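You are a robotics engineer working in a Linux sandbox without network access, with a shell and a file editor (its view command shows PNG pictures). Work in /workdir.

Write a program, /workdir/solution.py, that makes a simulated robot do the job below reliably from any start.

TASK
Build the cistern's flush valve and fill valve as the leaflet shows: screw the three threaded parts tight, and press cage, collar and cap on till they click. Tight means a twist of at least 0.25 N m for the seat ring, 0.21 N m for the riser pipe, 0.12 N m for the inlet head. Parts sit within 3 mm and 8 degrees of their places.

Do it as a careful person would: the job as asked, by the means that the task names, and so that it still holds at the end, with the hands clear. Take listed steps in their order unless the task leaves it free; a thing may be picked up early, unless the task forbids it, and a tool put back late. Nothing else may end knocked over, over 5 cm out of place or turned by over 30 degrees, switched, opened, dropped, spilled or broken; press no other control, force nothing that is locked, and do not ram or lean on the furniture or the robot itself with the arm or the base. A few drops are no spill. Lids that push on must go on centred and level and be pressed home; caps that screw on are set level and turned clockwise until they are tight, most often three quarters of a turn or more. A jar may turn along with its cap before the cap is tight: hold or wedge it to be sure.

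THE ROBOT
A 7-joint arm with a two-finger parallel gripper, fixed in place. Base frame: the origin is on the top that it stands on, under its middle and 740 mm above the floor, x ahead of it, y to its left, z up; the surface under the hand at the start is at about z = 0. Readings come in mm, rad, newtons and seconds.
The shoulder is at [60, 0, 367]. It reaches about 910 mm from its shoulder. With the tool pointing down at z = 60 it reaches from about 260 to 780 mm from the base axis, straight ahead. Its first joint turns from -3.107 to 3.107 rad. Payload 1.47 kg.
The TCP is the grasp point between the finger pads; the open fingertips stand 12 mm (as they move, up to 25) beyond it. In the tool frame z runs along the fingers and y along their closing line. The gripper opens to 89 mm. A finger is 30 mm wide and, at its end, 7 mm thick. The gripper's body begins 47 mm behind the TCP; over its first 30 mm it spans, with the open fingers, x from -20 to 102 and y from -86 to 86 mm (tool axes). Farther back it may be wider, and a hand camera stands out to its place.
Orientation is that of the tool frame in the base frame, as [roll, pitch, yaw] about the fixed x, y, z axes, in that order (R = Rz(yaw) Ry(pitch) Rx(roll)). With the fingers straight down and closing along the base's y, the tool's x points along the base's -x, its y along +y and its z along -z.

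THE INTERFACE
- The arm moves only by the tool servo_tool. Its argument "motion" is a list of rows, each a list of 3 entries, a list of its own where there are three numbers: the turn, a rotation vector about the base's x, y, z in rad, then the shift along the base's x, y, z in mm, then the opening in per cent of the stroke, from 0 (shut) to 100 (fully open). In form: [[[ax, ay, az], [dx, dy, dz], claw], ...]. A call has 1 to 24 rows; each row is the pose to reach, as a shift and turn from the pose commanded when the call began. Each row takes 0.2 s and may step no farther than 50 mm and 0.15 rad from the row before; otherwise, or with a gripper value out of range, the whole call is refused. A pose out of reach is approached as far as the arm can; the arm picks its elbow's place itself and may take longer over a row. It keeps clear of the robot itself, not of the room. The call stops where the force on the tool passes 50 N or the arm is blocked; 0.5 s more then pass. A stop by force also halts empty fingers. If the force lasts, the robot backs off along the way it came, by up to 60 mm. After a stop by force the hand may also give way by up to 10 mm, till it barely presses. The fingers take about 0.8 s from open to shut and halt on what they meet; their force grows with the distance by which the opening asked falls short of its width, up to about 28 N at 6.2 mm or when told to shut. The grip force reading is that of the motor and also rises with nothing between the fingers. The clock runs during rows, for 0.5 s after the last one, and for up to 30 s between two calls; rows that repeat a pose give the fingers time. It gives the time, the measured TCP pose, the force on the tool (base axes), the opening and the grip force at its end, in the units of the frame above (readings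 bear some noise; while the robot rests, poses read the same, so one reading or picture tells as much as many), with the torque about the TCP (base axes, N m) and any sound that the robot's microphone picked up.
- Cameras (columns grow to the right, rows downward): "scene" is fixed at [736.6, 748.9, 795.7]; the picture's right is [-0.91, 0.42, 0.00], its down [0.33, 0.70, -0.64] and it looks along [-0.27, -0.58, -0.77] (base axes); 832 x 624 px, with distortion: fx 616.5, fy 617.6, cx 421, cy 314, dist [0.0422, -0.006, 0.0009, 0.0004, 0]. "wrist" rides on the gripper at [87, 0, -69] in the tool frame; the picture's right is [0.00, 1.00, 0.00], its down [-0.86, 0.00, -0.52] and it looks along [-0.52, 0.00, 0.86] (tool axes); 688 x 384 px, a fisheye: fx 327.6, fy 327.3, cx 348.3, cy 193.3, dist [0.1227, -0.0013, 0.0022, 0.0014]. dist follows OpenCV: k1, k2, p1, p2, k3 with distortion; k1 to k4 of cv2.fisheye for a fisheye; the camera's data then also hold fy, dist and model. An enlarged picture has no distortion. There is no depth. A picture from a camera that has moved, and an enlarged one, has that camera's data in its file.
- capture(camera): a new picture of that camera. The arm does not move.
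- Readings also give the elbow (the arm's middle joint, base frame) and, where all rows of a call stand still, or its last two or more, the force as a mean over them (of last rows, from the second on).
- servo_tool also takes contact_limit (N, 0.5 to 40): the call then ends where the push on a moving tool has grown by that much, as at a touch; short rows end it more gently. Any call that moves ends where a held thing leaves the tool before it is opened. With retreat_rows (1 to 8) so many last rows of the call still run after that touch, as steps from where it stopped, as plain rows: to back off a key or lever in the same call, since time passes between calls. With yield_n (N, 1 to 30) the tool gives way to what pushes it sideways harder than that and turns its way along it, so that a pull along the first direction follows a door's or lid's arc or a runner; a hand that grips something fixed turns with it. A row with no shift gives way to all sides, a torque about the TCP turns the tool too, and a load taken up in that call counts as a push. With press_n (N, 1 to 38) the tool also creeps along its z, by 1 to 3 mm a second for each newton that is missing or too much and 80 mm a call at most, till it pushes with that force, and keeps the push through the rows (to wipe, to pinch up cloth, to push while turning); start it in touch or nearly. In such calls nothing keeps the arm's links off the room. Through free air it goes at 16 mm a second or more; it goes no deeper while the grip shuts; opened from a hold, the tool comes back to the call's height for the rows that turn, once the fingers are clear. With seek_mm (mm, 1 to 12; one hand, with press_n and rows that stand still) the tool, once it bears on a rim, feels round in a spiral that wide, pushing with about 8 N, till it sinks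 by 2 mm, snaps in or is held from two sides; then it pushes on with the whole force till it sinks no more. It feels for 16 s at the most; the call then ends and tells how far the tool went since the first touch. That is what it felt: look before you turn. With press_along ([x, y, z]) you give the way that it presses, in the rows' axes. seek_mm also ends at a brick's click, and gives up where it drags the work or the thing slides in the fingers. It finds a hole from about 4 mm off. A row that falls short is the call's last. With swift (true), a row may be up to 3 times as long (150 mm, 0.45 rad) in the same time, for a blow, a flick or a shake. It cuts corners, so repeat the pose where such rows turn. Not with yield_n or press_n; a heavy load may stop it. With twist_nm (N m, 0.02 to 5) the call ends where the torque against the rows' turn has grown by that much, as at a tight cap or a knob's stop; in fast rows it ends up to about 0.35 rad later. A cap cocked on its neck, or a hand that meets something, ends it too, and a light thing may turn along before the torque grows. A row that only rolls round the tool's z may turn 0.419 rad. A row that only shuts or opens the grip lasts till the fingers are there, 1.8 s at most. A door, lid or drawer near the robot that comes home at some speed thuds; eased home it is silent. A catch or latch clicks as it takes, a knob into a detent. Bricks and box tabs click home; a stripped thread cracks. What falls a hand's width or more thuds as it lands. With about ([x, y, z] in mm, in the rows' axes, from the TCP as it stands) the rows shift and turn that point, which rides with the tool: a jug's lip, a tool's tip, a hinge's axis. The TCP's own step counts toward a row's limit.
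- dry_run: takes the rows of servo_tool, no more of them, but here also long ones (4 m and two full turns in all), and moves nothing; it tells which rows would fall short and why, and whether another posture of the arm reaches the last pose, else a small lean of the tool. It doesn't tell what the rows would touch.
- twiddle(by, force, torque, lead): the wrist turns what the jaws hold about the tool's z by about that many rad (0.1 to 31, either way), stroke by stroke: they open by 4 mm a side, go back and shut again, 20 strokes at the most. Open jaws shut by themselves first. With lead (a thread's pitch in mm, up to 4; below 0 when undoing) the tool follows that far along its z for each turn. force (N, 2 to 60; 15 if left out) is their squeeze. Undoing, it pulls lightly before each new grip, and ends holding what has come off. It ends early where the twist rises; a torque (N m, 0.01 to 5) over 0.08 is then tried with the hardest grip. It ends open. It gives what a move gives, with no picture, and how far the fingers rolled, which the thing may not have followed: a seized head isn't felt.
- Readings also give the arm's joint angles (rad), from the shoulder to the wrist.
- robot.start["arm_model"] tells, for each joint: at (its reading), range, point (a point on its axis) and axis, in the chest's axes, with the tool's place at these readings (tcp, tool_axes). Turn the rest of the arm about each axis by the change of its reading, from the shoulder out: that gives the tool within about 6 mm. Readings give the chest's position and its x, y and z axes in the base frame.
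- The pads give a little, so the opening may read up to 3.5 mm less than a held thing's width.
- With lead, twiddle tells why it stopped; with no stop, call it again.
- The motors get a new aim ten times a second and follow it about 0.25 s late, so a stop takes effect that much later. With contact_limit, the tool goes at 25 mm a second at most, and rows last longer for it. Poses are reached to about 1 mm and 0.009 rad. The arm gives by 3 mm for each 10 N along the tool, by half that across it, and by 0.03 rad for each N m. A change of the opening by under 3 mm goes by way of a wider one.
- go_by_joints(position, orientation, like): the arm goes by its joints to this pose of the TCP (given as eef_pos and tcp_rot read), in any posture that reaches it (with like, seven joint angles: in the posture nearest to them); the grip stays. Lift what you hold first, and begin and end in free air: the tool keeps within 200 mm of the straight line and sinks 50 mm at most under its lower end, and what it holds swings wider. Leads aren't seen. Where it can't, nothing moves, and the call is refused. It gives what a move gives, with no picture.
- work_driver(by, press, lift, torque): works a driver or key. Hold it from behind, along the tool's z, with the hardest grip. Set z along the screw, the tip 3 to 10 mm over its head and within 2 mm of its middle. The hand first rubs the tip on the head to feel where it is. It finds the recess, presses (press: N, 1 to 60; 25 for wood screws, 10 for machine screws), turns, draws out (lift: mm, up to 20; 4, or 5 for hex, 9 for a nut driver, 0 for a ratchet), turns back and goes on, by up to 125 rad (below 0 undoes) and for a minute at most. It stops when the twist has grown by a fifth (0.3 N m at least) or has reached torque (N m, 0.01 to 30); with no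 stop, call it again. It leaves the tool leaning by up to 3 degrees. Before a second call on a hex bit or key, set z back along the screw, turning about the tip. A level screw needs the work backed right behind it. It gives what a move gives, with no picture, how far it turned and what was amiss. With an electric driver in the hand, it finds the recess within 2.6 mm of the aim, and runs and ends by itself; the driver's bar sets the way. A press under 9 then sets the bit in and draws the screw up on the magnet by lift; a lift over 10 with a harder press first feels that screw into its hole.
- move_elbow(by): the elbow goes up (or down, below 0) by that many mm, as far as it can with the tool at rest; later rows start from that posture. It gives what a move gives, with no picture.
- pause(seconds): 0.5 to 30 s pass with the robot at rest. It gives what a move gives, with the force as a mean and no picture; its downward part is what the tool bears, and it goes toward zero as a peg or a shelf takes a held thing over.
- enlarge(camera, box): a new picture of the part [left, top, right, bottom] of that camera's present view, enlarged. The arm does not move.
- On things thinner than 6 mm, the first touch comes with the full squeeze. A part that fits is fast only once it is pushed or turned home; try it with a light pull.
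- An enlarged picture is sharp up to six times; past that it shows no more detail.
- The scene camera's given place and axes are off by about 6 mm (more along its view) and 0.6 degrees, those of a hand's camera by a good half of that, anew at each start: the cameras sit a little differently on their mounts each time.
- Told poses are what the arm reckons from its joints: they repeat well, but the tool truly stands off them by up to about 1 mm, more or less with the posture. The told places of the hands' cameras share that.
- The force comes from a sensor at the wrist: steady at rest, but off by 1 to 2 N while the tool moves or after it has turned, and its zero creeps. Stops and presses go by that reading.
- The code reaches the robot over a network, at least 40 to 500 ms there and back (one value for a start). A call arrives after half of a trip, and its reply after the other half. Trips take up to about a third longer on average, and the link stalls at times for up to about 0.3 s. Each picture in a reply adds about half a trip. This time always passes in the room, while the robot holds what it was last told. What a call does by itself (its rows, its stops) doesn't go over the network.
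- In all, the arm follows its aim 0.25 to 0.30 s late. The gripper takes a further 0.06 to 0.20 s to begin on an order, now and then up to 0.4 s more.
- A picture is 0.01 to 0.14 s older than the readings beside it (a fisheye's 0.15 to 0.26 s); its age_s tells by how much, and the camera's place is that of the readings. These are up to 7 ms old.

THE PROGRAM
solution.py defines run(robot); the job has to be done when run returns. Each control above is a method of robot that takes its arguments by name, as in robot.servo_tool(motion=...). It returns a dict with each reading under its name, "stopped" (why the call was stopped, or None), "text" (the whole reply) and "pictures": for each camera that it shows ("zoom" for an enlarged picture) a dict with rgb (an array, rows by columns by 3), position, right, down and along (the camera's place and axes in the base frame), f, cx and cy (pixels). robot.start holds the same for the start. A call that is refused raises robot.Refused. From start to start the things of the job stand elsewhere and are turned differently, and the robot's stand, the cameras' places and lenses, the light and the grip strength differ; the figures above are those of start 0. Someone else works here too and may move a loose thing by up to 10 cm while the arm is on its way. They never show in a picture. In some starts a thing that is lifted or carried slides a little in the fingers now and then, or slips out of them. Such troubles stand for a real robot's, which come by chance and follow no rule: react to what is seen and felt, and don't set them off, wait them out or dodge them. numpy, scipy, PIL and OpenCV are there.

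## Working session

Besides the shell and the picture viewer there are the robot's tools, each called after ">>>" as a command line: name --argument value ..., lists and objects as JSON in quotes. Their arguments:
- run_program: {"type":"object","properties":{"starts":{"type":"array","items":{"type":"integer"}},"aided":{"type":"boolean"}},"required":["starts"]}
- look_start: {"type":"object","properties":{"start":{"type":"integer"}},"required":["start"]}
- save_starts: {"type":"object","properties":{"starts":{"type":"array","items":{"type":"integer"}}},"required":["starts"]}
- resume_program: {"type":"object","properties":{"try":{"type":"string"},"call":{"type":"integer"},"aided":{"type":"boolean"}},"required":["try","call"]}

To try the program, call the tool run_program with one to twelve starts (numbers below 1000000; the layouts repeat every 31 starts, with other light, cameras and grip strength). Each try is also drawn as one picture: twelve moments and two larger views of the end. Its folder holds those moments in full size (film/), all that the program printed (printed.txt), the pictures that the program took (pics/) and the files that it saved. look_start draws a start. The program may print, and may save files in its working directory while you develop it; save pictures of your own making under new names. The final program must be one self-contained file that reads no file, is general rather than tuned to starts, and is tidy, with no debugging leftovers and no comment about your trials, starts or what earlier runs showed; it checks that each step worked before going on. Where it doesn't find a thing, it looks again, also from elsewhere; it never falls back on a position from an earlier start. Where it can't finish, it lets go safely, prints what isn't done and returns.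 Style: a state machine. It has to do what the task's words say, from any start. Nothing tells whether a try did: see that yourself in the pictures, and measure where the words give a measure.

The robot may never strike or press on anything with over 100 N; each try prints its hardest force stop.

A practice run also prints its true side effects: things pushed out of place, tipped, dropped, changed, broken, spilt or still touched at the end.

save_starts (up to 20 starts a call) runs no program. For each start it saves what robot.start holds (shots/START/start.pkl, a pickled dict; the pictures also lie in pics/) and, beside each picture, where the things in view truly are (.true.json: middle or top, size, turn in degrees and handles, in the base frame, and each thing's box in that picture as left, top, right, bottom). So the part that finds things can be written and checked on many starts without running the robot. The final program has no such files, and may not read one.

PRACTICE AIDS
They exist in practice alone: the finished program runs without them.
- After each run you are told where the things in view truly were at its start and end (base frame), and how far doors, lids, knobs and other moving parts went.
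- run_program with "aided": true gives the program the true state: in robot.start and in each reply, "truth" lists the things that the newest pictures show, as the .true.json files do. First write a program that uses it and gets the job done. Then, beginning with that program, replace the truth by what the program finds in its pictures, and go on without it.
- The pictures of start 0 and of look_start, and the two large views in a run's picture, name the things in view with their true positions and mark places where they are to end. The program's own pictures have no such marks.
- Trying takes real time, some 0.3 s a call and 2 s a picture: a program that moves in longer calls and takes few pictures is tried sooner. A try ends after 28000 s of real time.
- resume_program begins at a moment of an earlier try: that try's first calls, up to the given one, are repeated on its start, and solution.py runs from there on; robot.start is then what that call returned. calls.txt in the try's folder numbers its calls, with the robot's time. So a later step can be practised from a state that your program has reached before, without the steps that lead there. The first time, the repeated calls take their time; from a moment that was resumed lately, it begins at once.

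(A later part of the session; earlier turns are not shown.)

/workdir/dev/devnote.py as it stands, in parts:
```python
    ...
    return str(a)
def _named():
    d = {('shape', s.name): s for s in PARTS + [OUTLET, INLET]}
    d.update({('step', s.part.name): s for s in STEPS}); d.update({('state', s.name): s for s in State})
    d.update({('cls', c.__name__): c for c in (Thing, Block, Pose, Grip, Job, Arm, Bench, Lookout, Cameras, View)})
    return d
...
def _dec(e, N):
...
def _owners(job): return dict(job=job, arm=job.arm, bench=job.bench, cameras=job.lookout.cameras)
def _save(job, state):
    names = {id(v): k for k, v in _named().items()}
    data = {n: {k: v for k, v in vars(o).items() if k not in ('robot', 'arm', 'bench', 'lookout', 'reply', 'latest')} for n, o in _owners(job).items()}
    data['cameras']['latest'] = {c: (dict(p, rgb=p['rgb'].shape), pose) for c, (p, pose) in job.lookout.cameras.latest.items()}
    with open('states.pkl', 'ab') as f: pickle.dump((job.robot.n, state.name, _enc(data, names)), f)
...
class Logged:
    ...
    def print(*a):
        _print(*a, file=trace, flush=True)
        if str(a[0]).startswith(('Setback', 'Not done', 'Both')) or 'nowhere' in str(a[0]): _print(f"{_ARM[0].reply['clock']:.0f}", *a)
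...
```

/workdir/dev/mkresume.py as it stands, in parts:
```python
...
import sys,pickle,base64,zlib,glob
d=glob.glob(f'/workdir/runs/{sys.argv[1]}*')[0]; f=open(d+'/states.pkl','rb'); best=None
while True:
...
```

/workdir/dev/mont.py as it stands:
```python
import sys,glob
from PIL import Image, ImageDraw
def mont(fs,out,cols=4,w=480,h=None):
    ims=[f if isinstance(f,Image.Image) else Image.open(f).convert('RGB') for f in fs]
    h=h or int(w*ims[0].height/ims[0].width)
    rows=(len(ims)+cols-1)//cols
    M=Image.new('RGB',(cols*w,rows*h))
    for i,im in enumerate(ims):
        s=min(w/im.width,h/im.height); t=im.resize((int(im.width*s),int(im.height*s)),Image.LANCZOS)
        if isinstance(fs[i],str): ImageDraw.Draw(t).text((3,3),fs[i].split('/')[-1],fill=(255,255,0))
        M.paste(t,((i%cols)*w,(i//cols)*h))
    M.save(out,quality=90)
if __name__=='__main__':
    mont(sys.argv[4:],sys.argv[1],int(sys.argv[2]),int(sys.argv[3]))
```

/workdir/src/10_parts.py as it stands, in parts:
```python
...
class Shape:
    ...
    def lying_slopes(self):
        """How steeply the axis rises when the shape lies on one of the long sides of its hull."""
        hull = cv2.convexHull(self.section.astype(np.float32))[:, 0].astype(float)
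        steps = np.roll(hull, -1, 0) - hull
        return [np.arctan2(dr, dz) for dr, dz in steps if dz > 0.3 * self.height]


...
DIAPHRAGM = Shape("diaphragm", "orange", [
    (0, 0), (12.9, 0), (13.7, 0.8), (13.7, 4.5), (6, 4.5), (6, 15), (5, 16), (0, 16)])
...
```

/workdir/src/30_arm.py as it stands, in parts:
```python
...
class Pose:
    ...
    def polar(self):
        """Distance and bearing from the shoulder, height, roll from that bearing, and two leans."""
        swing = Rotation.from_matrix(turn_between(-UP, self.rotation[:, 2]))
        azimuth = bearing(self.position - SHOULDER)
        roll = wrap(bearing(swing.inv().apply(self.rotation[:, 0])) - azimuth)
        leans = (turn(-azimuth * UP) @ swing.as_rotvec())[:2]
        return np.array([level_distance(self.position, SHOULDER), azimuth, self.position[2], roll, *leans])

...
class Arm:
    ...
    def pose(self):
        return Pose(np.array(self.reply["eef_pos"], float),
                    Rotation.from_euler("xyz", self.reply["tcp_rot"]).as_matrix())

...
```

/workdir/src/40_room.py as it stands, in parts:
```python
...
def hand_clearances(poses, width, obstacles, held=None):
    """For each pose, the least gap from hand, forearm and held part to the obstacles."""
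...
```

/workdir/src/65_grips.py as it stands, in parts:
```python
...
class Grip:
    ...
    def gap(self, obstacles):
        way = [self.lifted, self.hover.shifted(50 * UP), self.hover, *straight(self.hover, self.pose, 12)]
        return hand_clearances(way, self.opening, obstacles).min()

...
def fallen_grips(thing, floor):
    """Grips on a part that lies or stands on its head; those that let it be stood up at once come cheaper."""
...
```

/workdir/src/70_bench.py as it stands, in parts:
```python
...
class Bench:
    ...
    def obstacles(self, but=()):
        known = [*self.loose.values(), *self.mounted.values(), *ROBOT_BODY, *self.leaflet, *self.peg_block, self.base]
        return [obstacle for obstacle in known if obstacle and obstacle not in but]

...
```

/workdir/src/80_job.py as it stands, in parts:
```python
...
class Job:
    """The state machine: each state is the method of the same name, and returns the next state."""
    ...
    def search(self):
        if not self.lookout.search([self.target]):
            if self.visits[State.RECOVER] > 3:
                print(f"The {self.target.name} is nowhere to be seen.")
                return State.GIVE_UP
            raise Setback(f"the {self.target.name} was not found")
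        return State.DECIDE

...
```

View /workdir/runs/023_start48/film.png

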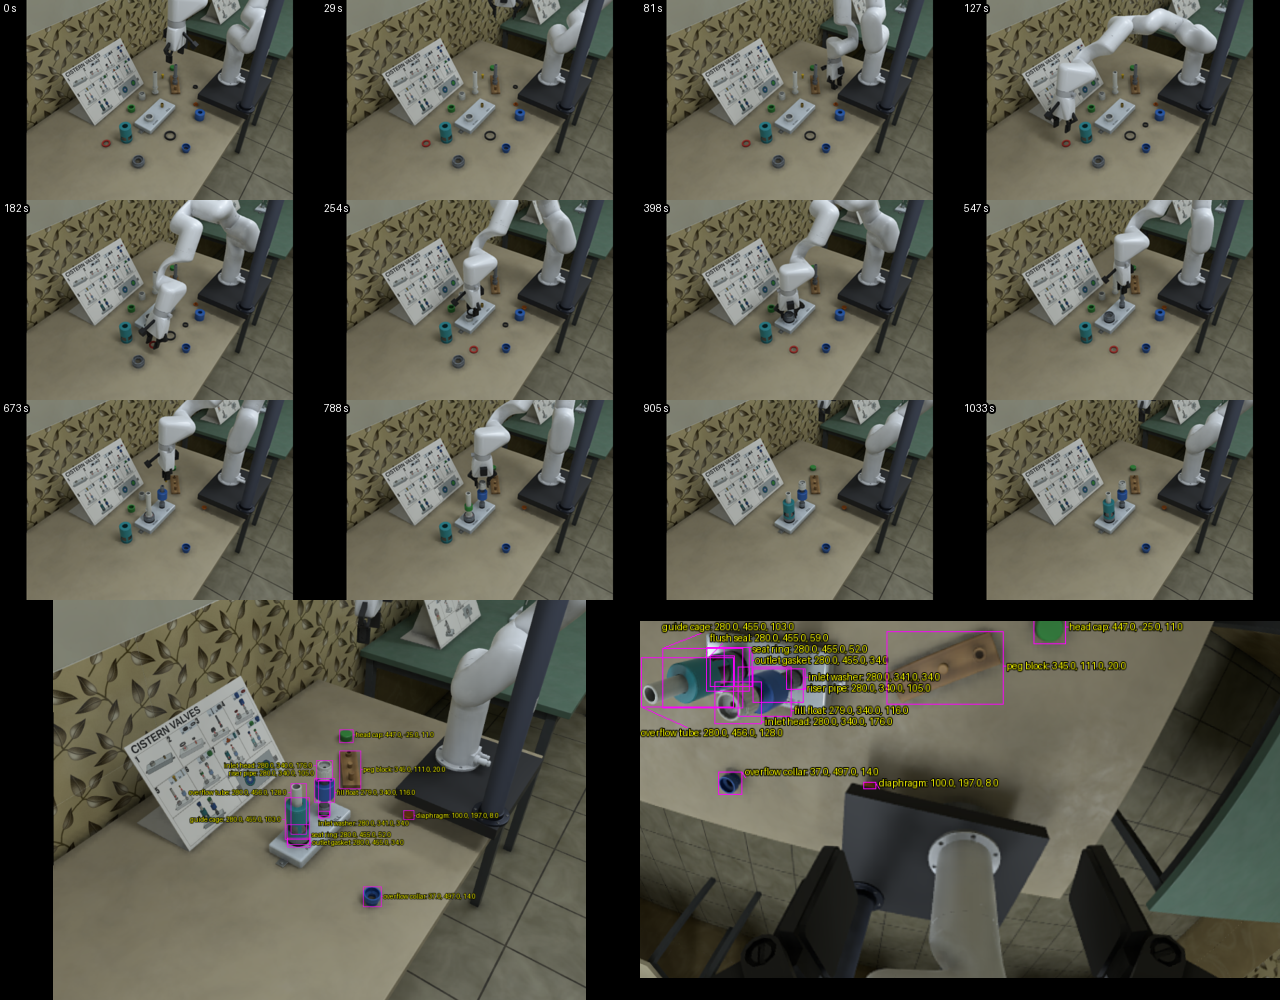

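```bash
cd /workdir && sed -n 148,159p runs/023_start48/log.txt | cut -c1-700 | sed 's/joints allow[^|]*|//'; grep -v "DECIDE\|in place" runs/023_start48/trace.txt | awk '$1>880 && $1<930' | cut -c1-170; grep "refresh diaph" runs/023_start48/trace.txt; ls runs/023_start48/film
```

```text
148 servo_tool {'rows': 3, 'last': '([0.000 -0.000 -0.007], [-14.87 -6.16 -23], 31.53)'} -> clock: 210.9 | eef_pos: [174.3, 199.3, 53.7] | tcp_rot: [3.136, 0.649, 0.327] | ft_force: [-2.5, -1.2, -1.1] | wrist_torque: [0.07, -0.14, -0.04] | opening: 27.9 | grasp_force: 0.1 | joint angles: [0.604, 0.394, 0.201, 2.576, 0.291, 0.787, 0.215] | elbow: [186.0, 100.0, 618.0] | joints allow a turn about the tool's z of: [3.491, -4.363]
149 servo_tool {'contact_limit': 4, 'rows': 7, 'last': '([-0.000 0.000 0.000], [-14.43 -4.94 -20.06], 31.53)'} -> clock: 213.1 | eef_pos: [159.6, 194.2, 33.8] | tcp_rot: [3.136, 0.649, 0.327] | ft_force: [-0.1, 0.3, -0.1] | wrist_torque: [-0.04, 0.0, 0.03] | opening: 27.9 | grasp_force: 0.1 | joint angles: [0.611, 0.454, 0.216, 2.604, 0.312, 0.7, 0.204] | elbow: [197.1, 109.9, 607.9] | joints allow a turn about the tool's z of: [1.222, -0.873]
150 servo_tool {'rows': 1, 'last': '([0.000 0.000 0.000], [0.000 0.000 0.000], 0.00)'} -> clock: 214.6 | eef_pos: [159.8, 194.3, 34.2] | tcp_rot: [3.136, 0.649, 0.327] | ft_force: [0.1, 1.0, 1.6] | mean force: [0.06, 0.71, 1.23] | wrist_torque: [-0.01, 0.02, 0.03] | opening: 12.0 | grasp_force: 28.1 | joint angles: [0.611, 0.452, 0.216, 2.604, 0.312, 0.7, 0.202] | elbow: [196.0, 109.1, 608.0] | joints allow a turn about the tool's z of: [1.396, -0.873]
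151 servo_tool {'rows': 5, 'last': '([0.001 0.000 -0.000], [25.15 8.61 34.97], 0.00)'} -> clock: 216.4 | eef_pos: [184.6, 202.5, 68.6] | tcp_rot: [3.135, 0.649, 0.325] | ft_force: [0.2, 0.2, -0.1] | wrist_torque: [-0.02, 0.03, 0.0] | opening: 12.0 | grasp_force: 27.8 | joint angles: [0.593, 0.354, 0.195, 2.555, 0.276, 0.848, 0.223] | elbow: [179.1, 92.1, 624.1] | joints allow a turn about the tool's z of: [2.967, -4.363]
152 pause {'seconds': 0.5} -> clock: 217.7 | eef_pos: [184.2, 202.5, 68.4] | tcp_rot: [3.135, 0.649, 0.326] | ft_force: [0.5, 0.0, 0.0] | mean force: [0.37, 0.02, -0.09] | wrist_torque: [0.01, 0.06, -0.02] | opening: 12.0 | grasp_force: 27.4 | joint angles: [0.593, 0.354, 0.197, 2.557, 0.276, 0.848, 0.223] | elbow: [179.1, 92.1, 624.1]
153 enlarge {'camera': 'wrist', 'box': [277, 161, 416, 286]} -> 
154 dry_run {'rows': 18, 'last': '([0.02 -0 2.29], [-129.89 199.87 -0.03], 0.00)'} -> every row is in reach
155 servo_tool {'rows': 24, 'last': '([0.17 -0.11 1.72], [-78.48 155.78 100], 0.00)'} -> clock: 223.1 | eef_pos: [149.3, 301.4, 168.6] | tcp_rot: [-3.126, 0.421, 1.391] | ft_force: [-0.5, 0.2, -0.1] | wrist_torque: [-0.04, -0.08, 0.02] | opening: 0.0 | grasp_force: 21.3 | joint angles: [0.824, 0.105, 0.473, 2.41, -0.077, 1.061, -0.03] | elbow: [95.1, 73.1, 653.9] |  heard: thud | stopped in row 18: the held thing left the tool; the commanded pose is now the measured one
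156 pause {'seconds': 1.0} -> clock: 224.8 | eef_pos: [150.5, 300.8, 168.2] | tcp_rot: [-3.126, 0.421, 1.387] | ft_force: [-0.2, -0.1, -0.2] | mean force: [-0.24, 0.06, -0.21] | wrist_torque: [0.0, -0.06, -0.01] | opening: 0.0 | grasp_force: 21.9 | joint angles: [0.822, 0.103, 0.471, 2.412, -0.077, 1.061, -0.031] | elbow: [95.1, 73.1, 653.9]
157 pause {'seconds': 1.5} -> clock: 227.1 | eef_pos: [150.5, 300.8, 168.2] | tcp_rot: [-3.126, 0.421, 1.387] | ft_force: [-0.5, 0.0, 0.0] | mean force: [-0.29, -0.03, -0.12] | wrist_torque: [-0.01, -0.1, 0.02] | opening: 0.0 | grasp_force: 21.6 | joint angles: [0.822, 0.103, 0.471, 2.412, -0.077, 1.061, -0.031] | elbow: [95.1, 73.1, 653.9]
158 servo_tool {'rows': 1, 'last': '([0.000 0.000 0.000], [0.000 0.000 0.000], 13.51)'} -> clock: 228.5 | eef_pos: [150.5, 300.8, 168.2] | tcp_rot: [-3.126, 0.421, 1.387] | ft_force: [-0.1, -0.1, 0.0] | mean force: [-0.17, -0.02, -0.04] | wrist_torque: [0.01, -0.04, -0.01] | opening: 12.0 | grasp_force: 0.0 | joint angles: [0.822, 0.105, 0.471, 2.412, -0.077, 1.059, -0.031] | elbow: [95.1, 73.1, 653.9] | joints allow a turn about the tool's z of: [3.142, -2.967]
159 servo_tool {'contact_limit': 10, 'rows': 5, 'last': '([0.000 0.000 0.000], [0 0 20], 13.51)'} -> clock: 230.2 | eef_pos: [150.2, 300.8, 189.3] | tcp_rot: [-3.126, 0.419, 1.388] | ft_force: [0.5, 0.6, -0.4] | wrist_torque: [-0.12, 0.07, -0.03] | opening: 12.0 | grasp_force: 0.0 | joint angles: [0.819, 0.049, 0.476, 2.398, -0.047, 1.121, -0.054] | elbow: [83.9, 61.1, 657.0] | joints allow a turn about the tool's z of: [2.967, -2.967]
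 883.9 pressed guide cage 4 [0.208 -0.099 0.758] eef_pos: [279.5, 455.4, 173.2] | ft_force: [0.4, 0.2, 0.7] | wrist_torque: [-0.03, 0.06, 0.0] | opening: 43.5 | grasp_for
 886.1 ===== CHECK guide cage guide cage call 533 real 1052 cpu 89
 887.4 mounted [0.119 0.396 0.493] [0.001 -0.005 1.000] 0.76 0.59  <n092>
 887.4 ===== SEARCH diaphragm diaphragm call 535 real 1060 cpu 94
 904.9 identify scene diaphragm 0.84 ((diaphragm, 0.81)) [99.38 197.76 8] [0.000 0.000 -1.000]  <n093>
 904.9 ===== PICK diaphragm diaphragm call 545 real 1081 cpu 98
 904.9 grip None 
 904.9 ===== MAKE_ROOM diaphragm diaphragm call 545 real 1082 cpu 99
 914.4 refresh diaphragm (0.89, [0.214 0.950 0.000]) 
 914.4 identify wrist diaphragm 0.81 ((diaphragm, 0.62)) [99.99 196.97 8] [0.000 0.000 -1.000]  <n094>
 914.4 grip None 
 914.4 ===== RECOVER diaphragm diaphragm call 550 real 1090 cpu 100
 920.3 ===== PICK diaphragm diaphragm call 552 real 1094 cpu 100
 920.3 grip None 
 920.3 ===== MAKE_ROOM diaphragm diaphragm call 552 real 1094 cpu 101
 923.6 refresh diaphragm (0.87, [-0.47 2.21 0]) 
 923.6 identify wrist diaphragm 0.62 ((diaphragm, 0.64)) [100.03 196.86 8] [0.000 0.000 -1.000]  <n095>
 923.6 grip None 
 923.6 ===== RECOVER diaphragm diaphragm call 556 real 1101 cpu 102
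 929.6 ===== PICK diaphragm diaphragm call 558 real 1104 cpu 102
 929.6 grip None 
 929.6 ===== MAKE_ROOM diaphragm diaphragm call 558 real 1105 cpu 103
  70.8 refresh diaphragm (0.74, [0.22 1.04 -0]) 
  76.6 refresh diaphragm (0.75, [-0.107 -0.857 0.000]) 
 201.3 refresh diaphragm (0.71, [-1.41 -0.47 0]) 
 207.8 refresh diaphragm (0.77, [1.22 -0.12 0]) 
 914.4 refresh diaphragm (0.89, [0.214 0.950 0.000]) 
 923.6 refresh diaphragm (0.87, [-0.47 2.21 0]) 
 933.0 refresh diaphragm (0.89, [-0.47 2.2 0]) 
 942.3 refresh diaphragm (0.89, [-0.47 2.18 0]) 
 951.7 refresh diaphragm (0.86, [-0.46 2.2 0]) 
 960.7 refresh diaphragm (0.89, [-0.46 2.2 0]) 
 969.8 refresh diaphragm (0.89, [-0.46 2.2 0]) 
 979.5 refresh diaphragm (0.88, [-0.48 2.2 0]) 
 989.0 refresh diaphragm (0.88, [-0.69 1.21 0]) 
 998.5 refresh diaphragm (0.86, [-0.69 1.21 0]) 
1007.8 refresh diaphragm (0.87, [-0.49 2.15 0]) 
1017.1 refresh diaphragm (0.86, [-0.49 2.16 0]) 
1026.9 refresh diaphragm (0.87, [0.202 0.979 0.000]) 
00_0s.png
01_29s.png
02_81s.png
03_127s.png
04_182s.png
05_254s.png
06_398s.png
07_547s.png
08_673s.png
09_788s.png
10_905s.png
11_1033s.png
```

```bash
cd /workdir && python3 dev/mont.py v/m.jpg 4 420 runs/023_start48/n04[34].jpg runs/023_start48/n09[34].jpg; cat >> dev/lib.py <<'EOF'
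def load_state(run,call,state=None):
    src=open('/workdir/dev/devnote.py').read(); g=globals()
    exec(src[src.index('def _named'):src.index('def _save')],g)
    d=glob.glob(f'/workdir/runs/{run}*')[0]; f=open(d+'/states.pkl','rb'); best=None
    while True:
        try: e=pickle.load(f)
        except EOFError: break
        if e[0]==call and (best is None or e[1]==state): best=e
    class R:
        start=dict(eef_pos=[500,0,300],tcp_rot=[3.14,0,0],opening=88,**{'joint angles':[0]*7}); Refused=KeyError
    job=Job(R); data=_dec(best[2],_named())
    data['cameras']['latest']={c:(dict(p,rgb=np.zeros(p['rgb'],np.uint8)),pose) for c,(p,pose) in data['cameras']['latest'].items()}
    for n,o in _owners(job).items(): vars(o).update(data[n])
    return job
EOF
cd dev && cat > t6.py <<'EOF'
from lib import *
job=load_state('023_start48',552,'PICK'); b=job.bench; t=b.loose[DIAPHRAGM]; obs=b.obstacles([t])
print(t, DIAPHRAGM.lying_slopes())
gs=list(fallen_grips(t,0.0)); print(len(gs))
for g in gs:
    if g.pose.rotation[2,0]<-0.4 or abs(g.pose.rotation[2,0])>0.55 and abs(g.pose.polar()[3])<0.1: print(g.pose.polar(), g.pose.rotation[2,0].round(2), g.pose.in_reach, hand_clearances([g.pose],g.opening,obs), replace(g,slants_in=True).gap(obs), g.cost)
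EOF
python3 t6.py | head -50
```

```text
Thing(shape=<lib.Shape object at 0x7f40008b1d60>, middle=array([ 99.993, 196.966,   8.   ]), axis=array([ 0.,  0., -1.]), quality=0.6239316239316239) [np.float64(-0.6327488231895366)]
448
[192.291   1.324  31.018  -2.31    0.48   -0.438] -0.61 False [-37.849] -37.84870295904322 162.83627878423158
[195.541   1.342  34.649  -2.328   0.472  -0.446] -0.61 False [-34.218] -34.217584524626986 170.07499492864
[198.296   1.357  37.675  -2.343   0.466  -0.453] -0.61 False [-31.192] -31.191652495946784 178.75660919908157
[192.291   1.324  29.908  -2.31    0.48   -0.438] -0.61 False [-37.041] -37.04129704095678 162.83627878423158
[195.541   1.342  33.539  -2.328   0.472  -0.446] -0.61 False [-35.328] -35.327584524626985 172.70064955285173
[198.296   1.357  36.565  -2.343   0.466  -0.453] -0.61 False [-32.302] -32.30165249594678 181.38226382329327
[195.541   1.342  32.429  -2.328   0.472  -0.446] -0.61 False [-36.438] -36.437584524626985 175.32630417706343
[198.296   1.357  35.455  -2.343   0.466  -0.453] -0.61 False [-33.412] -33.41165249594678 184.00791844750503
[194.063   1.334  32.713  -2.32    0.366  -0.34 ] -0.48 False [-30.612] -30.611709443621677 164.09333351976724
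[197.686   1.354  35.589  -2.339   0.359  -0.348] -0.48 False [-27.735] -28.647765512839882 177.8734646382308
[194.063   1.334  31.603  -2.32    0.366  -0.34 ] -0.48 False [-31.722] -31.721709443621677 166.71898814397898
[194.063   1.334  30.493  -2.32    0.366  -0.34 ] -0.48 False [-32.832] -32.83170944362169 169.34464276819068
[201.379   1.308  31.018  -1.508   0.649   0.041] -0.61 True [-17.801] -17.801137096464743 146.14159265358978
[201.137   1.332  34.649  -1.532   0.65    0.025] -0.61 True [-21.432] -21.43225553088098 153.38030879799817
[201.022   1.351  37.675  -1.552   0.65    0.012] -0.61 True [-24.458] -24.458187559561182 162.06192306843977
[201.379   1.308  29.908  -1.508   0.649   0.041] -0.61 True [-16.691] -16.691137096464743 146.14159265358978
[201.137   1.332  33.539  -1.532   0.65    0.025] -0.61 True [-20.322] -20.32225553088098 156.00596342220993
[201.022   1.351  36.565  -1.552   0.65    0.012] -0.61 True [-23.348] -24.058154201833858 164.68757769265153
[201.137   1.332  32.429  -1.532   0.65    0.025] -0.61 True [-19.212] -19.67424964730253 158.63161804642164
[201.022   1.351  35.455  -1.552   0.65    0.012] -0.61 True [-22.291] -23.727373121633804 167.3132323168632
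[201.233   1.321  32.713  -1.521   0.499   0.025] -0.48 True [-24.654] -24.981000688716975 147.3986473891254
[201.041   1.347  35.589  -1.547   0.5     0.012] -0.48 True [-27.735] -28.5705152905053 161.17877850758902
[201.233   1.321  31.603  -1.521   0.499   0.025] -0.48 True [-24.654] -24.743292872355426 150.02430201333712
[201.233   1.321  30.493  -1.521   0.499   0.025] -0.48 True [-24.654] -24.653531303229556 152.64995663754885
[210.075   1.328  31.018  -0.743   0.44    0.479] -0.61 True [-8.88] -8.880291946460266 144.5707963267949
[206.582   1.344  34.649  -0.759   0.447   0.472] -0.61 True [-12.79] -12.790423868527663 151.8095124712033
[203.712   1.357  37.675  -0.772   0.453   0.466] -0.61 True [-15.191] -15.191152676697499 160.49112674164493
[210.075   1.328  29.908  -0.743   0.44    0.479] -0.61 True [-8.88] -8.880291946460266 144.5707963267949
[206.582   1.344  33.539  -0.759   0.447   0.472] -0.61 True [-12.79] -12.790423868527663 154.4351670954151
[203.712   1.357  36.565  -0.772   0.453   0.466] -0.61 True [-15.191] -15.191152676697499 163.11678136585675
[206.582   1.344  32.429  -0.759   0.447   0.472] -0.61 True [-12.79] -12.790423868527663 157.06082171962683
[203.712   1.357  35.455  -0.772   0.453   0.466] -0.61 True [-15.191] -15.191152676697499 165.74243599006846
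[208.156   1.337  32.713  -0.752   0.341   0.365] -0.48 True [-16.522] -16.52238143719765 145.82785106233047
[204.34    1.354  35.589  -0.769   0.348   0.359] -0.48 True [-19.43] -19.430324265800465 159.60798218079407
[208.156   1.337  31.603  -0.752   0.341   0.365] -0.48 True [-16.522] -16.52238143719765 148.4535056865422
[208.156   1.337  30.493  -0.752   0.341   0.365] -0.48 True [-16.522] -16.52238143719765 151.07916031075393
[213.573   1.37   31.018   0.      0.      0.65 ] -0.61 True [3.059] -3.6040821564263403 143.0
[208.796   1.37   34.649   0.      0.      0.65 ] -0.61 True [-0.453] -8.6230335480669 150.23871614440833
[204.816   1.37   37.675   0.      0.      0.65 ] -0.61 True [-2.272] -12.207229546209476 158.92033041484996
[213.573   1.37   29.908   0.      0.      0.65 ] -0.61 True [3.636] -3.059290827885345 143.0
[208.796   1.37   33.539   0.      0.      0.65 ] -0.61 True [-0.031] -8.306407823961706 152.86437076862
[204.816   1.37   36.565   0.      0.      0.65 ] -0.61 True [-2.272] -11.622004895340297 161.54598503906166
[208.796   1.37   32.429   0.      0.      0.65 ] -0.61 True [0.471] -7.486072866660095 155.49002539283174
[204.816   1.37   35.455   0.      0.      0.65 ] -0.61 True [-2.272] -10.93935885678098 164.17163966327337
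[210.957   1.37   32.713   0.      0.      0.5  ] -0.48 True [-4.659] -10.21424584290348 144.25705473553558
[205.692   1.37   35.589   0.      0.      0.5  ] -0.48 True [-9.84] -14.17213754414071 158.0371858539991
[210.957   1.37   31.603   0.      0.      0.5  ] -0.48 True [-4.659] -9.875733609910082 146.8827093597473
[210.957   1.37   30.493   0.      0.      0.5  ] -0.48 True [-4.659] -9.426985055749808 149.508363983959Exception ignored on flushing sys.stdout:
BrokenPipeError: [Errno 32] Broken pipe
```

View /workdir/v/m.jpg

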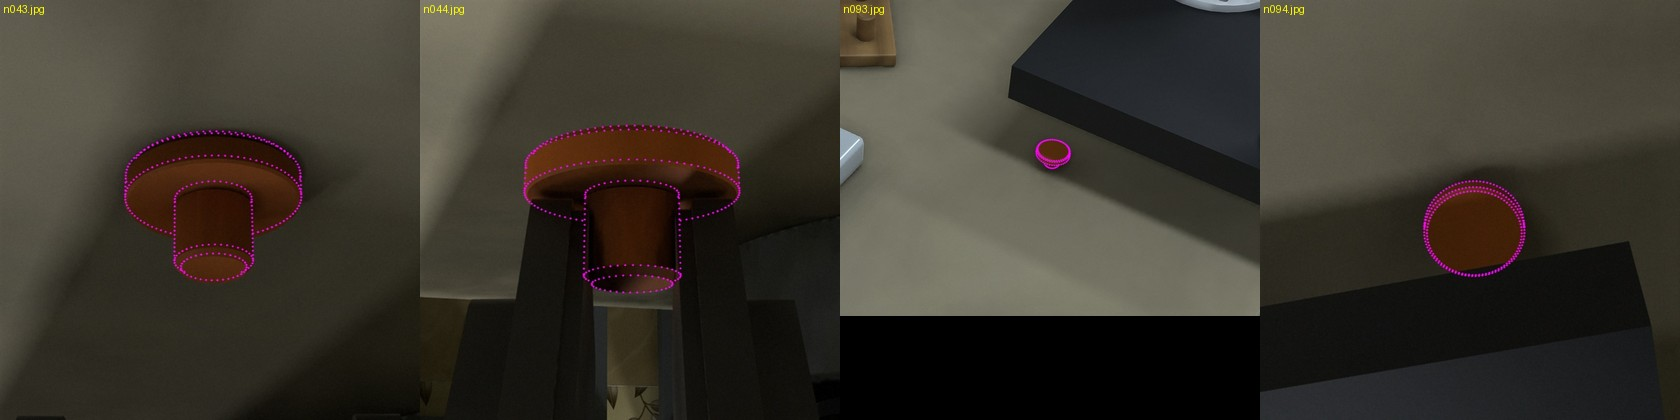

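```bash
cd /workdir && for s in 33 40 56; do echo == $s; grep "lowered\|pressed\|tighten\|straighten\|set down\|Setback" runs/023_start$s/trace.txt | sed 's/eef_pos[^|]*|//; s/| opening.*grasp_force/gf/' | cut -c1-190; done; tail -12 runs/023_start33/trace.txt | cut -c1-250
```

```text
== 33
 111.7 set down [460.33 280.6 4.93] [-0.001 -0.006 1.000] 1.31 (0.10, 0.10, 0.10) 
 157.7 set down [319.92 -199.14 76.24] [-0.001 -0.003 1.000] 1.20 (0.00, 0.20, 0.40) 
 193.3 lowered [0.5 -0.22 1.53] 0.50 True (-0.20, 0.10, 0.20) {'snap': 0, 'pop': 0} 
 222.9 lowered [-0.36 0.16 1.24] 0.50 False (0.20, -0.10, 0.00) {'snap': 0, 'pop': 0} 
 258.6 lowered [0.22 0.36 7.48] 4.80 True (0.30, 0.30, 0.00) {'snap': 0, 'pop': 0} 
 315.6 tighten True  ft_force: [-1.2, 0.8, 0.2] | wrist_torque: [-0.37, -0.24, -0.1] gf: 27.3 | stopped in row 4: the torque grew by the amount asked 
 317.5 tighten on  ft_force: [0.8, -0.6, 0.2] | wrist_torque: [0.14, 0.07, 0.83] gf: 28.2 
 351.2 lowered [-0.71 -0.44 6.01] 4.80 True (-1.30, -0.10, 0.80) {'snap': 0, 'pop': 0} 
 401.6 tighten True  ft_force: [-0.2, 0.3, 0.2] | wrist_torque: [0.03, 0.0, -0.2] gf: 28.1 | stopped in row 2: the torque grew by the amount asked 
 403.4 tighten on  ft_force: [0.6, 0.0, 0.0] | wrist_torque: [0.05, -0.03, 0.24] gf: 28.4 
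 429.3 lowered [-0.03 0.14 9.55] 9.50 False (-0.20, -0.10, 1.00) {'snap': 0, 'pop': 0} 
 462.4 lowered [0.340 0.303 0.719] -0.50 True (0.10, -0.20, 0.30) {'snap': 0, 'pop': 0} 
 496.6 lowered [0.521 -0.948 0.522] -0.50 False (-0.20, -0.30, 2.30) {'snap': 0, 'pop': 0} 
 530.8 lowered [-0.08 0.34 1.53] 1.00 False (0.50, 0.10, 0.30) {'snap': 0, 'pop': 0} 
 561.9 lowered [0.25 0.89 18.91] 19.00 False (-0.10, -0.10, 0.00) {'snap': 0, 'pop': 0} 
 601.2 lowered [0.18 0.36 6.95] 4.80 True (-0.70, 1.40, 0.10) {'snap': 0, 'pop': 0} 
 657.0 tighten True  ft_force: [0.1, 0.4, -0.1] | wrist_torque: [-0.01, 0.02, -0.18] gf: 27.4 | stopped in row 2: the torque grew by the amount asked 
 658.9 tighten on  ft_force: [1.2, 0.0, -0.1] | wrist_torque: [0.0, 0.0, 0.59] gf: 28.2 
 698.9 lowered [0.81 1 1.94] 1.50 False (-0.20, -0.10, -0.20) {'snap': 0, 'pop': 0} 
 711.8 pressed guide cage 4 [0.425 0.278 0.458]  ft_force: [-0.5, 0.2, 0.8] | wrist_torque: [-0.03, 0.0, 0.0] gf: 0.3 | heard: snap | stopped in row 4: the force on the tool changed by as mu
 743.1 lowered [0.57 -0.2 3.37] 3.00 False (0.20, 0.00, 0.70) {'snap': 1, 'pop': 0} 
 772.5 lowered [0.265 0.197 0.040] -0.50 False (-0.10, 0.20, 2.00) {'snap': 2, 'pop': 0} 
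 799.8 lowered [0.3 0.09 7.72] -0.50 True (-0.10, 0.10, -0.20) {'snap': 2, 'pop': 0} 
 805.4 lowered [0.31 0.09 1.72] -0.50 True (-0.50, -0.20, 0.60) {'snap': 2, 'pop': 0} 
 815.4 pressed head cap 18 [0.21 0.68 1.54]  ft_force: [-0.3, 0.2, 1.1] | wrist_torque: [-0.03, 0.03, 0.0] gf: 0.0 | heard: snap | stopped in row 20: the force on the tool changed by as much
 824.2 pressed head cap 22 [-0.19 0.28 2.04]  ft_force: [-0.4, 0.0, 1.2] | wrist_torque: [0.01, 0.03, -0.01] gf: 0.0 | stopped in row 22: the force on the tool changed by as much as was aske
 833.0 pressed head cap 26 [0.01 0.28 1.84]  ft_force: [-0.9, -0.1, 1.5] | wrist_torque: [0.02, 0.01, 0.01] gf: 0.1 | stopped in row 22: the force on the tool changed by as much as was asked
 843.4 pressed head cap 32 [0.31 -0.52 1.34]  ft_force: [-15.7, -2.2, 31.6] | wrist_torque: [-0.07, 0.42, -0.04] gf: 1.0 {'snap': 3, 'pop': 0} 
== 40
 137.8 set down [479.66 279.83 46.83] [-0.003 -0.001 1.000] 0.26 (-0.30, -0.10, 1.70) 
 173.9 set down [220.84 -280.23 13.95] [0.005 0.002 1.000] -0.13 (-0.10, 0.20, 0.20) 
 201.5 set down [301.04 -361.15 14.77] [-0.004 0.003 1.000] 0.25 (-0.10, 0.50, 2.70) 
 204.3 straighten (-1.03, 0.34, -0.11, 2.56, 2.23, 0.62, -2.84) [414.13 -1.01 82.26 0.55 0.4 -0.65] [598.88 0.18 65.63 0 0 0] 
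 238.7 lowered [0.043 -0.512 0.193] -0.50 True (-0.10, 0.00, 0.30) {'snap': 0, 'pop': 0} 
 270.3 lowered [0.120 -0.089 -0.069] 0.00 False (0.00, 0.10, -0.10) {'snap': 0, 'pop': 0} 
 302.7 lowered [-0.3 0.07 6.74] 4.80 True (0.00, 0.20, 0.30) {'snap': 0, 'pop': 0} 
 364.9 tighten True  ft_force: [-0.8, -0.1, 1.6] | wrist_torque: [0.34, 0.51, -0.12] gf: 27.6 | stopped in row 4: the torque grew by the amount asked 
 366.7 tighten on  ft_force: [0.9, 1.3, -0.2] | wrist_torque: [0.08, 0.05, 0.7] gf: 27.4 
 400.8 lowered [0.13 -0.68 5.21] 4.80 True (-0.20, -0.10, 0.10) {'snap': 0, 'pop': 0} 
 458.8 tighten True  ft_force: [-0.3, 0.5, 0.1] | wrist_torque: [0.04, 0.04, -0.17] gf: 27.4 | stopped in row 6: the torque grew by the amount asked 
 460.6 tighten on  ft_force: [-0.2, 0.5, 0.5] | wrist_torque: [-0.04, 0.02, 0.26] gf: 27.6 
 490.4 lowered [0.06 0.42 8.77] 8.00 False (0.00, 0.10, -0.30) {'snap': 0, 'pop': 0} 
 522.3 lowered [0.299 -0.271 0.203] -0.50 False (0.20, 0.00, 0.10) {'snap': 0, 'pop': 0} 
 553.3 lowered [-0.29 -1.62 0.2] -0.50 False (0.10, -0.10, 1.60) {'snap': 0, 'pop': 0} 
 582.0 lowered [0.42 0.54 18.08] 0.50 True (-0.20, -0.20, 0.10) {'snap': 0, 'pop': 0} 
 584.1 lowered [0.33 0.57 18.08] 0.50 True (0.00, -0.10, 0.30) {'snap': 0, 'pop': 0} 
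 586.5 lowered [0.44 0.26 17.38] 0.50 True (-0.10, -0.10, -0.10) {'snap': 0, 'pop': 0} 
 591.5 lowered [0.220 0.259 0.481] 0.50 False (-0.10, 0.20, -0.30) {'snap': 0, 'pop': 0} 
 623.2 lowered [-0.01 0.5 18.64] 18.50 False (0.20, -0.30, 0.10) {'snap': 0, 'pop': 0} 
 655.6 lowered [-0.24 0 6.69] 4.80 True (-0.10, -0.20, 0.20) {'snap': 0, 'pop': 0} 
 713.3 tighten True  ft_force: [-0.6, 0.3, 0.2] | wrist_torque: [0.03, 0.01, -0.12] gf: 27.7 | stopped in row 2: the torque grew by the amount asked 
 715.1 tighten on  ft_force: [0.5, 0.0, -0.1] | wrist_torque: [-0.02, -0.03, 0.52] gf: 27.8 
 752.4 lowered [0.23 1.02 1.37] 0.50 False (-0.10, 0.30, 0.50) {'snap': 0, 'pop': 0} 
 770.5 pressed guide cage 4 [0.306 0.028 0.158]  ft_force: [-0.1, 0.1, 0.7] | wrist_torque: [0.01, -0.01, 0.0] gf: 0.3 | heard: snap | stopped in row 24: the force on the tool changed by as 
 802.8 lowered [0.18 -0.11 2.86] 3.00 False (0.00, 0.10, 0.60) {'snap': 1, 'pop': 0} 
 835.5 lowered [-0.357 -0.201 -0.235] -0.50 False (-0.70, -0.70, 1.30) {'snap': 2, 'pop': 0} 
 869.5 lowered [0.01 -0.02 7.68] -0.50 True (-0.30, -0.20, 0.30) {'snap': 2, 'pop': 0} 
 872.1 lowered [-0.11 0.05 7.18] -0.50 True (-0.10, -0.10, -0.30) {'snap': 2, 'pop': 0} 
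 875.5 lowered [-0.08 -0.2 1.69] -0.50 True (-0.60, -0.10, 0.70) {'snap': 2, 'pop': 0} 
 885.3 pressed head cap 18 [0.739 0.517 0.336]  ft_force: [-1.1, -0.2, 1.8] | wrist_torque: [0.04, 0.02, 0.02] gf: 0.1 | heard: snap | stopped in row 20: the force on the tool changed by as 
== 56
  88.0 set down [479.63 359.65 4.73] [-0.004 -0.005 1.000] 0.56 (0.30, 0.10, 0.40) 
 113.7 set down [340.29 220.5 15.01] [-0.002 -0.004 1.000] 0.94 (0.00, 0.10, 0.20) 
 155.3 set down [500.41 -99.15 47.1] [-0.001 0.001 1.000] 0.55 (-0.10, 0.10, 0.40) 
 187.8 set down [280.65 -199.28 4.51] [0.002 0.001 1.000] 0.95 (0.00, 0.20, 0.10) 
 190.7 straighten (1.15, -0.44, -1.94, 2.90, -2.24, 0.76, 2.53) [295.28 -0.73 74.13 -0.53 -0.28 -0.49] [554.09 0.71 65.63 -0 0 0] 
 227.2 lowered [0.113 0.182 0.529] -0.50 True (-0.10, 0.10, 0.60) {'snap': 0, 'pop': 0} 
 258.2 lowered [0.270 -0.307 0.476] 0.00 False (0.10, 0.00, -0.10) {'snap': 0, 'pop': 0} 
 290.4 lowered [-0.03 0.01 6.82] 4.80 True (0.10, 0.10, 0.20) {'snap': 0, 'pop': 0} 
 344.8 tighten True  ft_force: [0.1, 0.3, -0.4] | wrist_torque: [-0.23, -0.51, -0.29] gf: 20.6 | stopped in row 3: the torque grew by the amount asked 
 346.6 tighten on  ft_force: [1.3, 1.7, -0.3] | wrist_torque: [0.08, -0.01, 0.61] gf: 20.4 
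 377.1 lowered [0.47 -0.06 5.77] 4.80 True (-0.70, -0.70, -0.20) {'snap': 0, 'pop': 0} 
 427.9 tighten True  ft_force: [-0.2, 0.2, 0.2] | wrist_torque: [-0.03, 0.0, -0.11] gf: 20.8 | stopped in row 3: the torque grew by the amount asked 
 429.7 tighten on  ft_force: [-0.4, -0.4, 0.7] | wrist_torque: [-0.01, 0.03, 0.19] gf: 21.2 
 460.7 lowered [-0.16 -0.05 9.17] 9.00 False (0.00, 0.10, -0.10) {'snap': 0, 'pop': 0} 
 499.6 lowered [-0.200 0.076 0.297] -0.50 True (0.20, 0.30, 0.00) {'snap': 0, 'pop': 0} 
 529.5 lowered [0.601 -0.590 0.751] -0.50 False (-0.20, -0.10, 2.40) {'snap': 0, 'pop': 0} 
 558.9 lowered [0.09 0.13 1.31] 1.50 False (0.10, 0.00, 0.20) {'snap': 0, 'pop': 0} 
 593.4 lowered [-0.39 -0.05 18.92] 19.00 False (-0.10, 0.20, 0.00) {'snap': 0, 'pop': 0} 
 631.9 lowered [-0.1 -0.02 6.93] 4.80 True (0.40, -0.10, 0.10) {'snap': 0, 'pop': 0} 
 684.1 tighten True  ft_force: [0.0, -0.1, 0.2] | wrist_torque: [0.02, 0.01, -0.18] gf: 20.6 | stopped in row 2: the torque grew by the amount asked 
 685.9 tighten on  ft_force: [0.9, -0.2, -0.2] | wrist_torque: [-0.01, 0.02, 0.5] gf: 20.9 
 724.0 lowered [-0.65 1.13 1.79] 1.50 False (-0.30, 0.00, 0.10) {'snap': 0, 'pop': 0} 
 740.7 pressed guide cage 4 [0.443 0.633 0.358]  ft_force: [-0.1, 0.0, 0.8] | wrist_torque: [-0.01, 0.0, 0.0] gf: 0.1 | heard: snap | stopped in row 24: the force on the tool changed by as m
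 771.6 lowered [-0.19 -0.8 3.07] 3.00 False (0.10, 0.00, -0.20) {'snap': 1, 'pop': 0} 
 805.6 lowered [-0.083 0.372 0.765] -0.50 False (-0.30, -0.10, 2.30) {'snap': 1, 'pop': 0} 
 814.6 pressed overflow collar 4 [0.443 -0.167 -0.054]  ft_force: [0.1, -0.2, 0.8] | wrist_torque: [0.03, 0.04, 0.0] gf: 0.0 | heard: snap | stopped in row 13: the force on the tool changed 
 843.6 lowered [0.04 0.08 1.78] -0.50 True (-0.50, 0.10, 1.00) {'snap': 2, 'pop': 0} 
 853.0 pressed head cap 18 [0.449 0.149 0.336]  ft_force: [-0.4, -0.1, 1.1] | wrist_torque: [0.02, 0.05, 0.01] gf: 0.0 | heard: snap | stopped in row 17: the force on the tool changed by as 
 826.5 ===== PRESS head cap head cap call 551 real 1062 cpu 119
 833.0 pressed head cap 26 [0.01 0.28 1.84] eef_pos: [438.9, 42.9, 233.8] | ft_force: [-0.9, -0.1, 1.5] | wrist_torque: [0.02, 0.01, 0.01] | opening: 14.0 | grasp_force: 0.1 | stopped in row 22: the force on the tool changed by as much as was asked; 
 834.3 ===== CHECK head cap head cap call 554 real 1072 cpu 119
 835.4 mounted [0.49 -0.13 2.32] [0.007 0.001 1.000] 0.91 0.83  <n100>
 835.4 ===== PRESS head cap head cap call 556 real 1074 cpu 119
 843.4 pressed head cap 32 [0.31 -0.52 1.34] eef_pos: [439.2, 42.1, 233.3] | ft_force: [-15.7, -2.2, 31.6] | wrist_torque: [-0.07, 0.42, -0.04] | opening: 14.4 | grasp_force: 1.0 {'snap': 3, 'pop': 0} 
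 844.9 ===== CHECK head cap head cap call 560 real 1089 cpu 119
 846.0 mounted [0.54 -0.04 1.75] [0.006 0.002 1.000] 0.89 0.82  <n101>
The head cap is in place.
 846.0 ===== DECIDE () head cap call 562 real 1091 cpu 119
 846.0 ===== FINISH () head cap call 562 real 1091 cpu 119
Both valves are built.
```

```bash
cd /workdir && for s in 33 40 56; do echo == $s; grep " mounted \| guide \[" runs/023_start$s/trace.txt | cut -c1-120 | tail -18; done; grep "in hand" runs/023_start*/trace.txt | cut -c9-150 | awk '{print}' | sort -t']' -k4 | head -12; cat > dev/stats.py <<'EOF'
import re,sys,glob,numpy as np
for f in sorted(sum([glob.glob(f'/workdir/runs/{a}*/trace.txt') for a in sys.argv[1:]],[])):
    for l in open(f):
        m=re.search(r'in hand .* moved \[(.*?)\] (\S+)',l)
        if m and (np.abs(np.array(m[1].split(),float)).max()>2.2 or float(m[2])<0.55): print(f.split('/')[-2],l.strip()[:140])
EOF
python3 dev/stats.py 023
```

```text
== 33
 534.6 mounted [-1.07 0.2 0.38] [0.012 0.002 1.000] 0.90 0.86  <n071>
 550.5 guide [0.003 -0.558 0.518] [0.001 0.001 1.000] 0.84  <n074>
 566.5 mounted [0.170 0.436 0.476] [0.002 0.001 1.000] 0.91 0.69  <n075>
 591.1 guide [0.291 0.163 0.637] [-0.003 0.002 1.000] 0.87  <n079>
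 662.9 mounted [0.148 0.362 0.800] [0.008 0.002 1.000] 0.85 0.67  <n080>
 681.8 guide [-0.234 -0.317 0.634] [-0.000 0.001 1.000] 0.89  <n083>
 703.3 mounted [0.77 -0.22 1.96] [-0.003 -0.003 1.000] 0.81 0.63  <n084>
 715.0 mounted [0.34 -0.09 1.05] [-0.003 -0.002 1.000] 0.80 0.59  <n085>
 736.4 guide [0.505 0.125 0.712] [0.004 0.001 1.000] 0.86  <n088>
 746.5 mounted [0.981 -0.574 0.624] [0.003 0.002 1.000] 0.83 0.66  <n089>
 763.9 guide [0.027 -0.339 0.767] [-0.003 -0.000 1.000] 0.83  <n092>
 776.3 mounted [0.234 0.050 0.006] [0.006 0.003 1.000] 0.83 0.72  <n093>
 793.1 guide [0.394 -0.076 0.801] [0.004 0.001 1.000] 0.87  <n096>
 809.2 mounted [0.51 -0.11 2.05] [0.005 0.001 1.000] 0.90 0.87  <n097>
 817.7 mounted [0.48 -0.19 2.33] [0.007 0.002 1.000] 0.88 0.82  <n098>
 826.5 mounted [0.38 -0.09 2.06] [0.006 0.001 1.000] 0.90 0.81  <n099>
 835.4 mounted [0.49 -0.13 2.32] [0.007 0.001 1.000] 0.91 0.83  <n100>
 846.0 mounted [0.54 -0.04 1.75] [0.006 0.002 1.000] 0.89 0.82  <n101>
== 40
 544.0 guide [0.452 0.737 -0.034] [0.003 0.001 1.000] 0.81  <n069>
 557.1 mounted [-0.122 -0.809 0.346] [0.000 0.001 1.000] 0.70 0.56  <n070>
 576.0 guide [-0.225 -0.125 -0.084] [-0.008 0.001 1.000] 0.75  <n073>
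 595.3 mounted [-0.260 0.406 -0.265] [0.007 0.005 1.000] 0.90 0.84  <n074>
 611.6 guide [-0.271 -0.714 -0.013] [-0.001 0.001 1.000] 0.73  <n077>
 627.5 mounted [-0.39 -1.11 0.02] [0.001 0.001 1.000] 0.87 0.65  <n078>
 645.2 guide [-0.076 0.090 0.845] [0.001 -0.003 1.000] 0.82  <n082>
 719.0 mounted [0.175 0.108 0.630] [0.005 -0.002 1.000] 0.81 0.67  <n083>
 734.5 guide [0.109 -0.666 0.433] [-0.002 0.001 1.000] 0.77  <n086>
 756.9 mounted [0.27 0.67 1.2] [-0.002 -0.004 1.000] 0.77 0.71  <n087>
 773.6 mounted [0.178 0.617 -0.123] [-0.003 -0.004 1.000] 0.78 0.70  <n088>
 796.1 guide [-0.047 0.067 0.455] [0.002 -0.001 1.000] 0.82  <n091>
 806.3 mounted [0.399 -0.274 0.321] [0.014 0.027 1.000] 0.81 0.66  <n092>
 826.1 guide [0.143 -0.343 0.309] [-0.007 -0.000 1.000] 0.85  <n095>
 839.1 mounted [-0.302 -0.233 -0.612] [0.005 0.001 1.000] 0.80 0.74  <n096>
 863.2 guide [-0.038 0.109 0.650] [0.000 0.003 1.000] 0.84  <n099>
 879.2 mounted [-0.03 -0.03 1.31] [0.004 0.003 1.000] 0.90 0.83  <n100>
 887.5 mounted [-0.332 -0.150 0.107] [0.006 0.003 1.000] 0.90 0.82  <n101>
== 56
 533.2 mounted [0.960 -0.499 0.491] [0.001 0.000 1.000] 0.84 0.59  <n067>
 551.6 guide [0.002 -0.217 -0.140] [-0.000 -0.000 1.000] 0.86  <n070>
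 562.6 mounted [-0.673 -0.211 0.066] [0.010 0.002 1.000] 0.91 0.82  <n071>
 581.8 guide [0.730 -0.790 0.251] [0.002 0.000 1.000] 0.83  <n074>
 598.6 mounted [0.455 -0.465 0.345] [0.002 -0.001 1.000] 0.92 0.65  <n075>
 620.7 guide [0.270 0.025 -0.137] [-0.001 0.004 1.000] 0.75  <n079>
 689.8 mounted [0.552 -0.185 0.931] [0.002 0.004 1.000] 0.84 0.67  <n080>
 706.8 guide [0.853 -0.540 0.514] [-0.000 0.000 1.000] 0.83  <n083>
 729.0 mounted [0 0.73 1.48] [-0.002 -0.003 1.000] 0.79 0.64  <n084>
 743.8 mounted [0.130 0.186 0.444] [-0.004 -0.003 1.000] 0.80 0.63  <n085>
 765.0 guide [0.571 -0.208 0.870] [0.002 0.002 1.000] 0.87  <n088>
 775.8 mounted [0.607 -0.895 0.591] [-0.004 0.006 1.000] 0.93 0.75  <n089>
 796.3 guide [0.698 -0.336 0.453] [-0.002 -0.003 1.000] 0.86  <n094>
 809.6 mounted [0.429 -0.239 0.969] [0.004 0.003 1.000] 0.83 0.67  <n095>
 816.9 mounted [0.623 -0.436 -0.044] [0.003 0.003 1.000] 0.83 0.69  <n096>
 836.1 guide [0.479 -0.151 0.872] [0.001 0.003 1.000] 0.88  <n099>
 847.6 mounted [0.52 -0.27 1.73] [0.004 0.001 1.000] 0.93 0.87  <n100>
 855.3 mounted [0.253 -0.130 0.231] [0.004 0.001 1.000] 0.94 0.86  <n101>
_start40/trace.txt: 392.1 in hand [-1.37 0.34 56.51] [-0.008 0.006 -1.000] moved [-0.890 0.341 0.406] 0.58  <n055>
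_start48/trace.txt: 467.6 in hand [-0.12 -0.17 56.28] [-0.008 0.001 -1.000] moved [-0.311 -0.170 0.478] 0.60  <n061>
_start40/trace.txt: 228.1 in hand [-0.77 0.5 18.7] [0.006 -0.003 -1.000] moved [-0.736 0.504 -0.001] 0.62  <n043>
_start48/trace.txt: 250.8 in hand [0.87 0.73 17.16] [-0.005 -0.001 -1.000] moved [0.47 0.73 -1.04] 0.65  <n046>
_start56/trace.txt: 368.7 in hand [-9.03 0.57 55.72] [-0.000 -0.002 -1.000] moved [-0.165 0.570 0.052] 0.65  <n052>
_start40/trace.txt: 544.0 in hand [0.21 0.52 63.01] [0.002 0.002 -1.000] moved [-0.305 0.516 -0.293] 0.65  <n068>
_start33/trace.txt: 150.7 in hand [28.67 -0.4 51.9] [-0.738 0.002 -0.675] moved [-1.85 -0.82 -0.56] 0.66  <n033>
_start40/trace.txt: 734.5 in hand [0.3 0.53 53.04] [0.006 -0.000 -1.000] moved [0.300 0.533 -0.263] 0.66  <n085>
_start33/trace.txt: 182.8 in hand [-0.38 -0.06 17.57] [-0.002 0.003 -1.000] moved [-0.35 -0.06 -1.43] 0.67  <n037>
_start48/trace.txt: 846.5 in hand [-0.03 0.47 52.7] [0.003 0.002 -1.000] moved [-0.184 0.466 -0.804] 0.67  <n089>
_start56/trace.txt: 137.7 in hand [0.01 -0.25 52.69] [-0.001 0.001 -1.000] moved [0.043 -0.245 -0.612] 0.68  <n034>
_start40/trace.txt: 131.3 in hand [-0.68 0.75 52.97] [-0.001 0.000 -1.000] moved [-0.676 0.397 -0.179] 0.68  <n035>
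023_start56 520.4 in hand [-0.43 -0.44 82.25] [0.019 0.000 -1.000] moved [-1.16 -0.44 18.36] 0.72  <n065>
```

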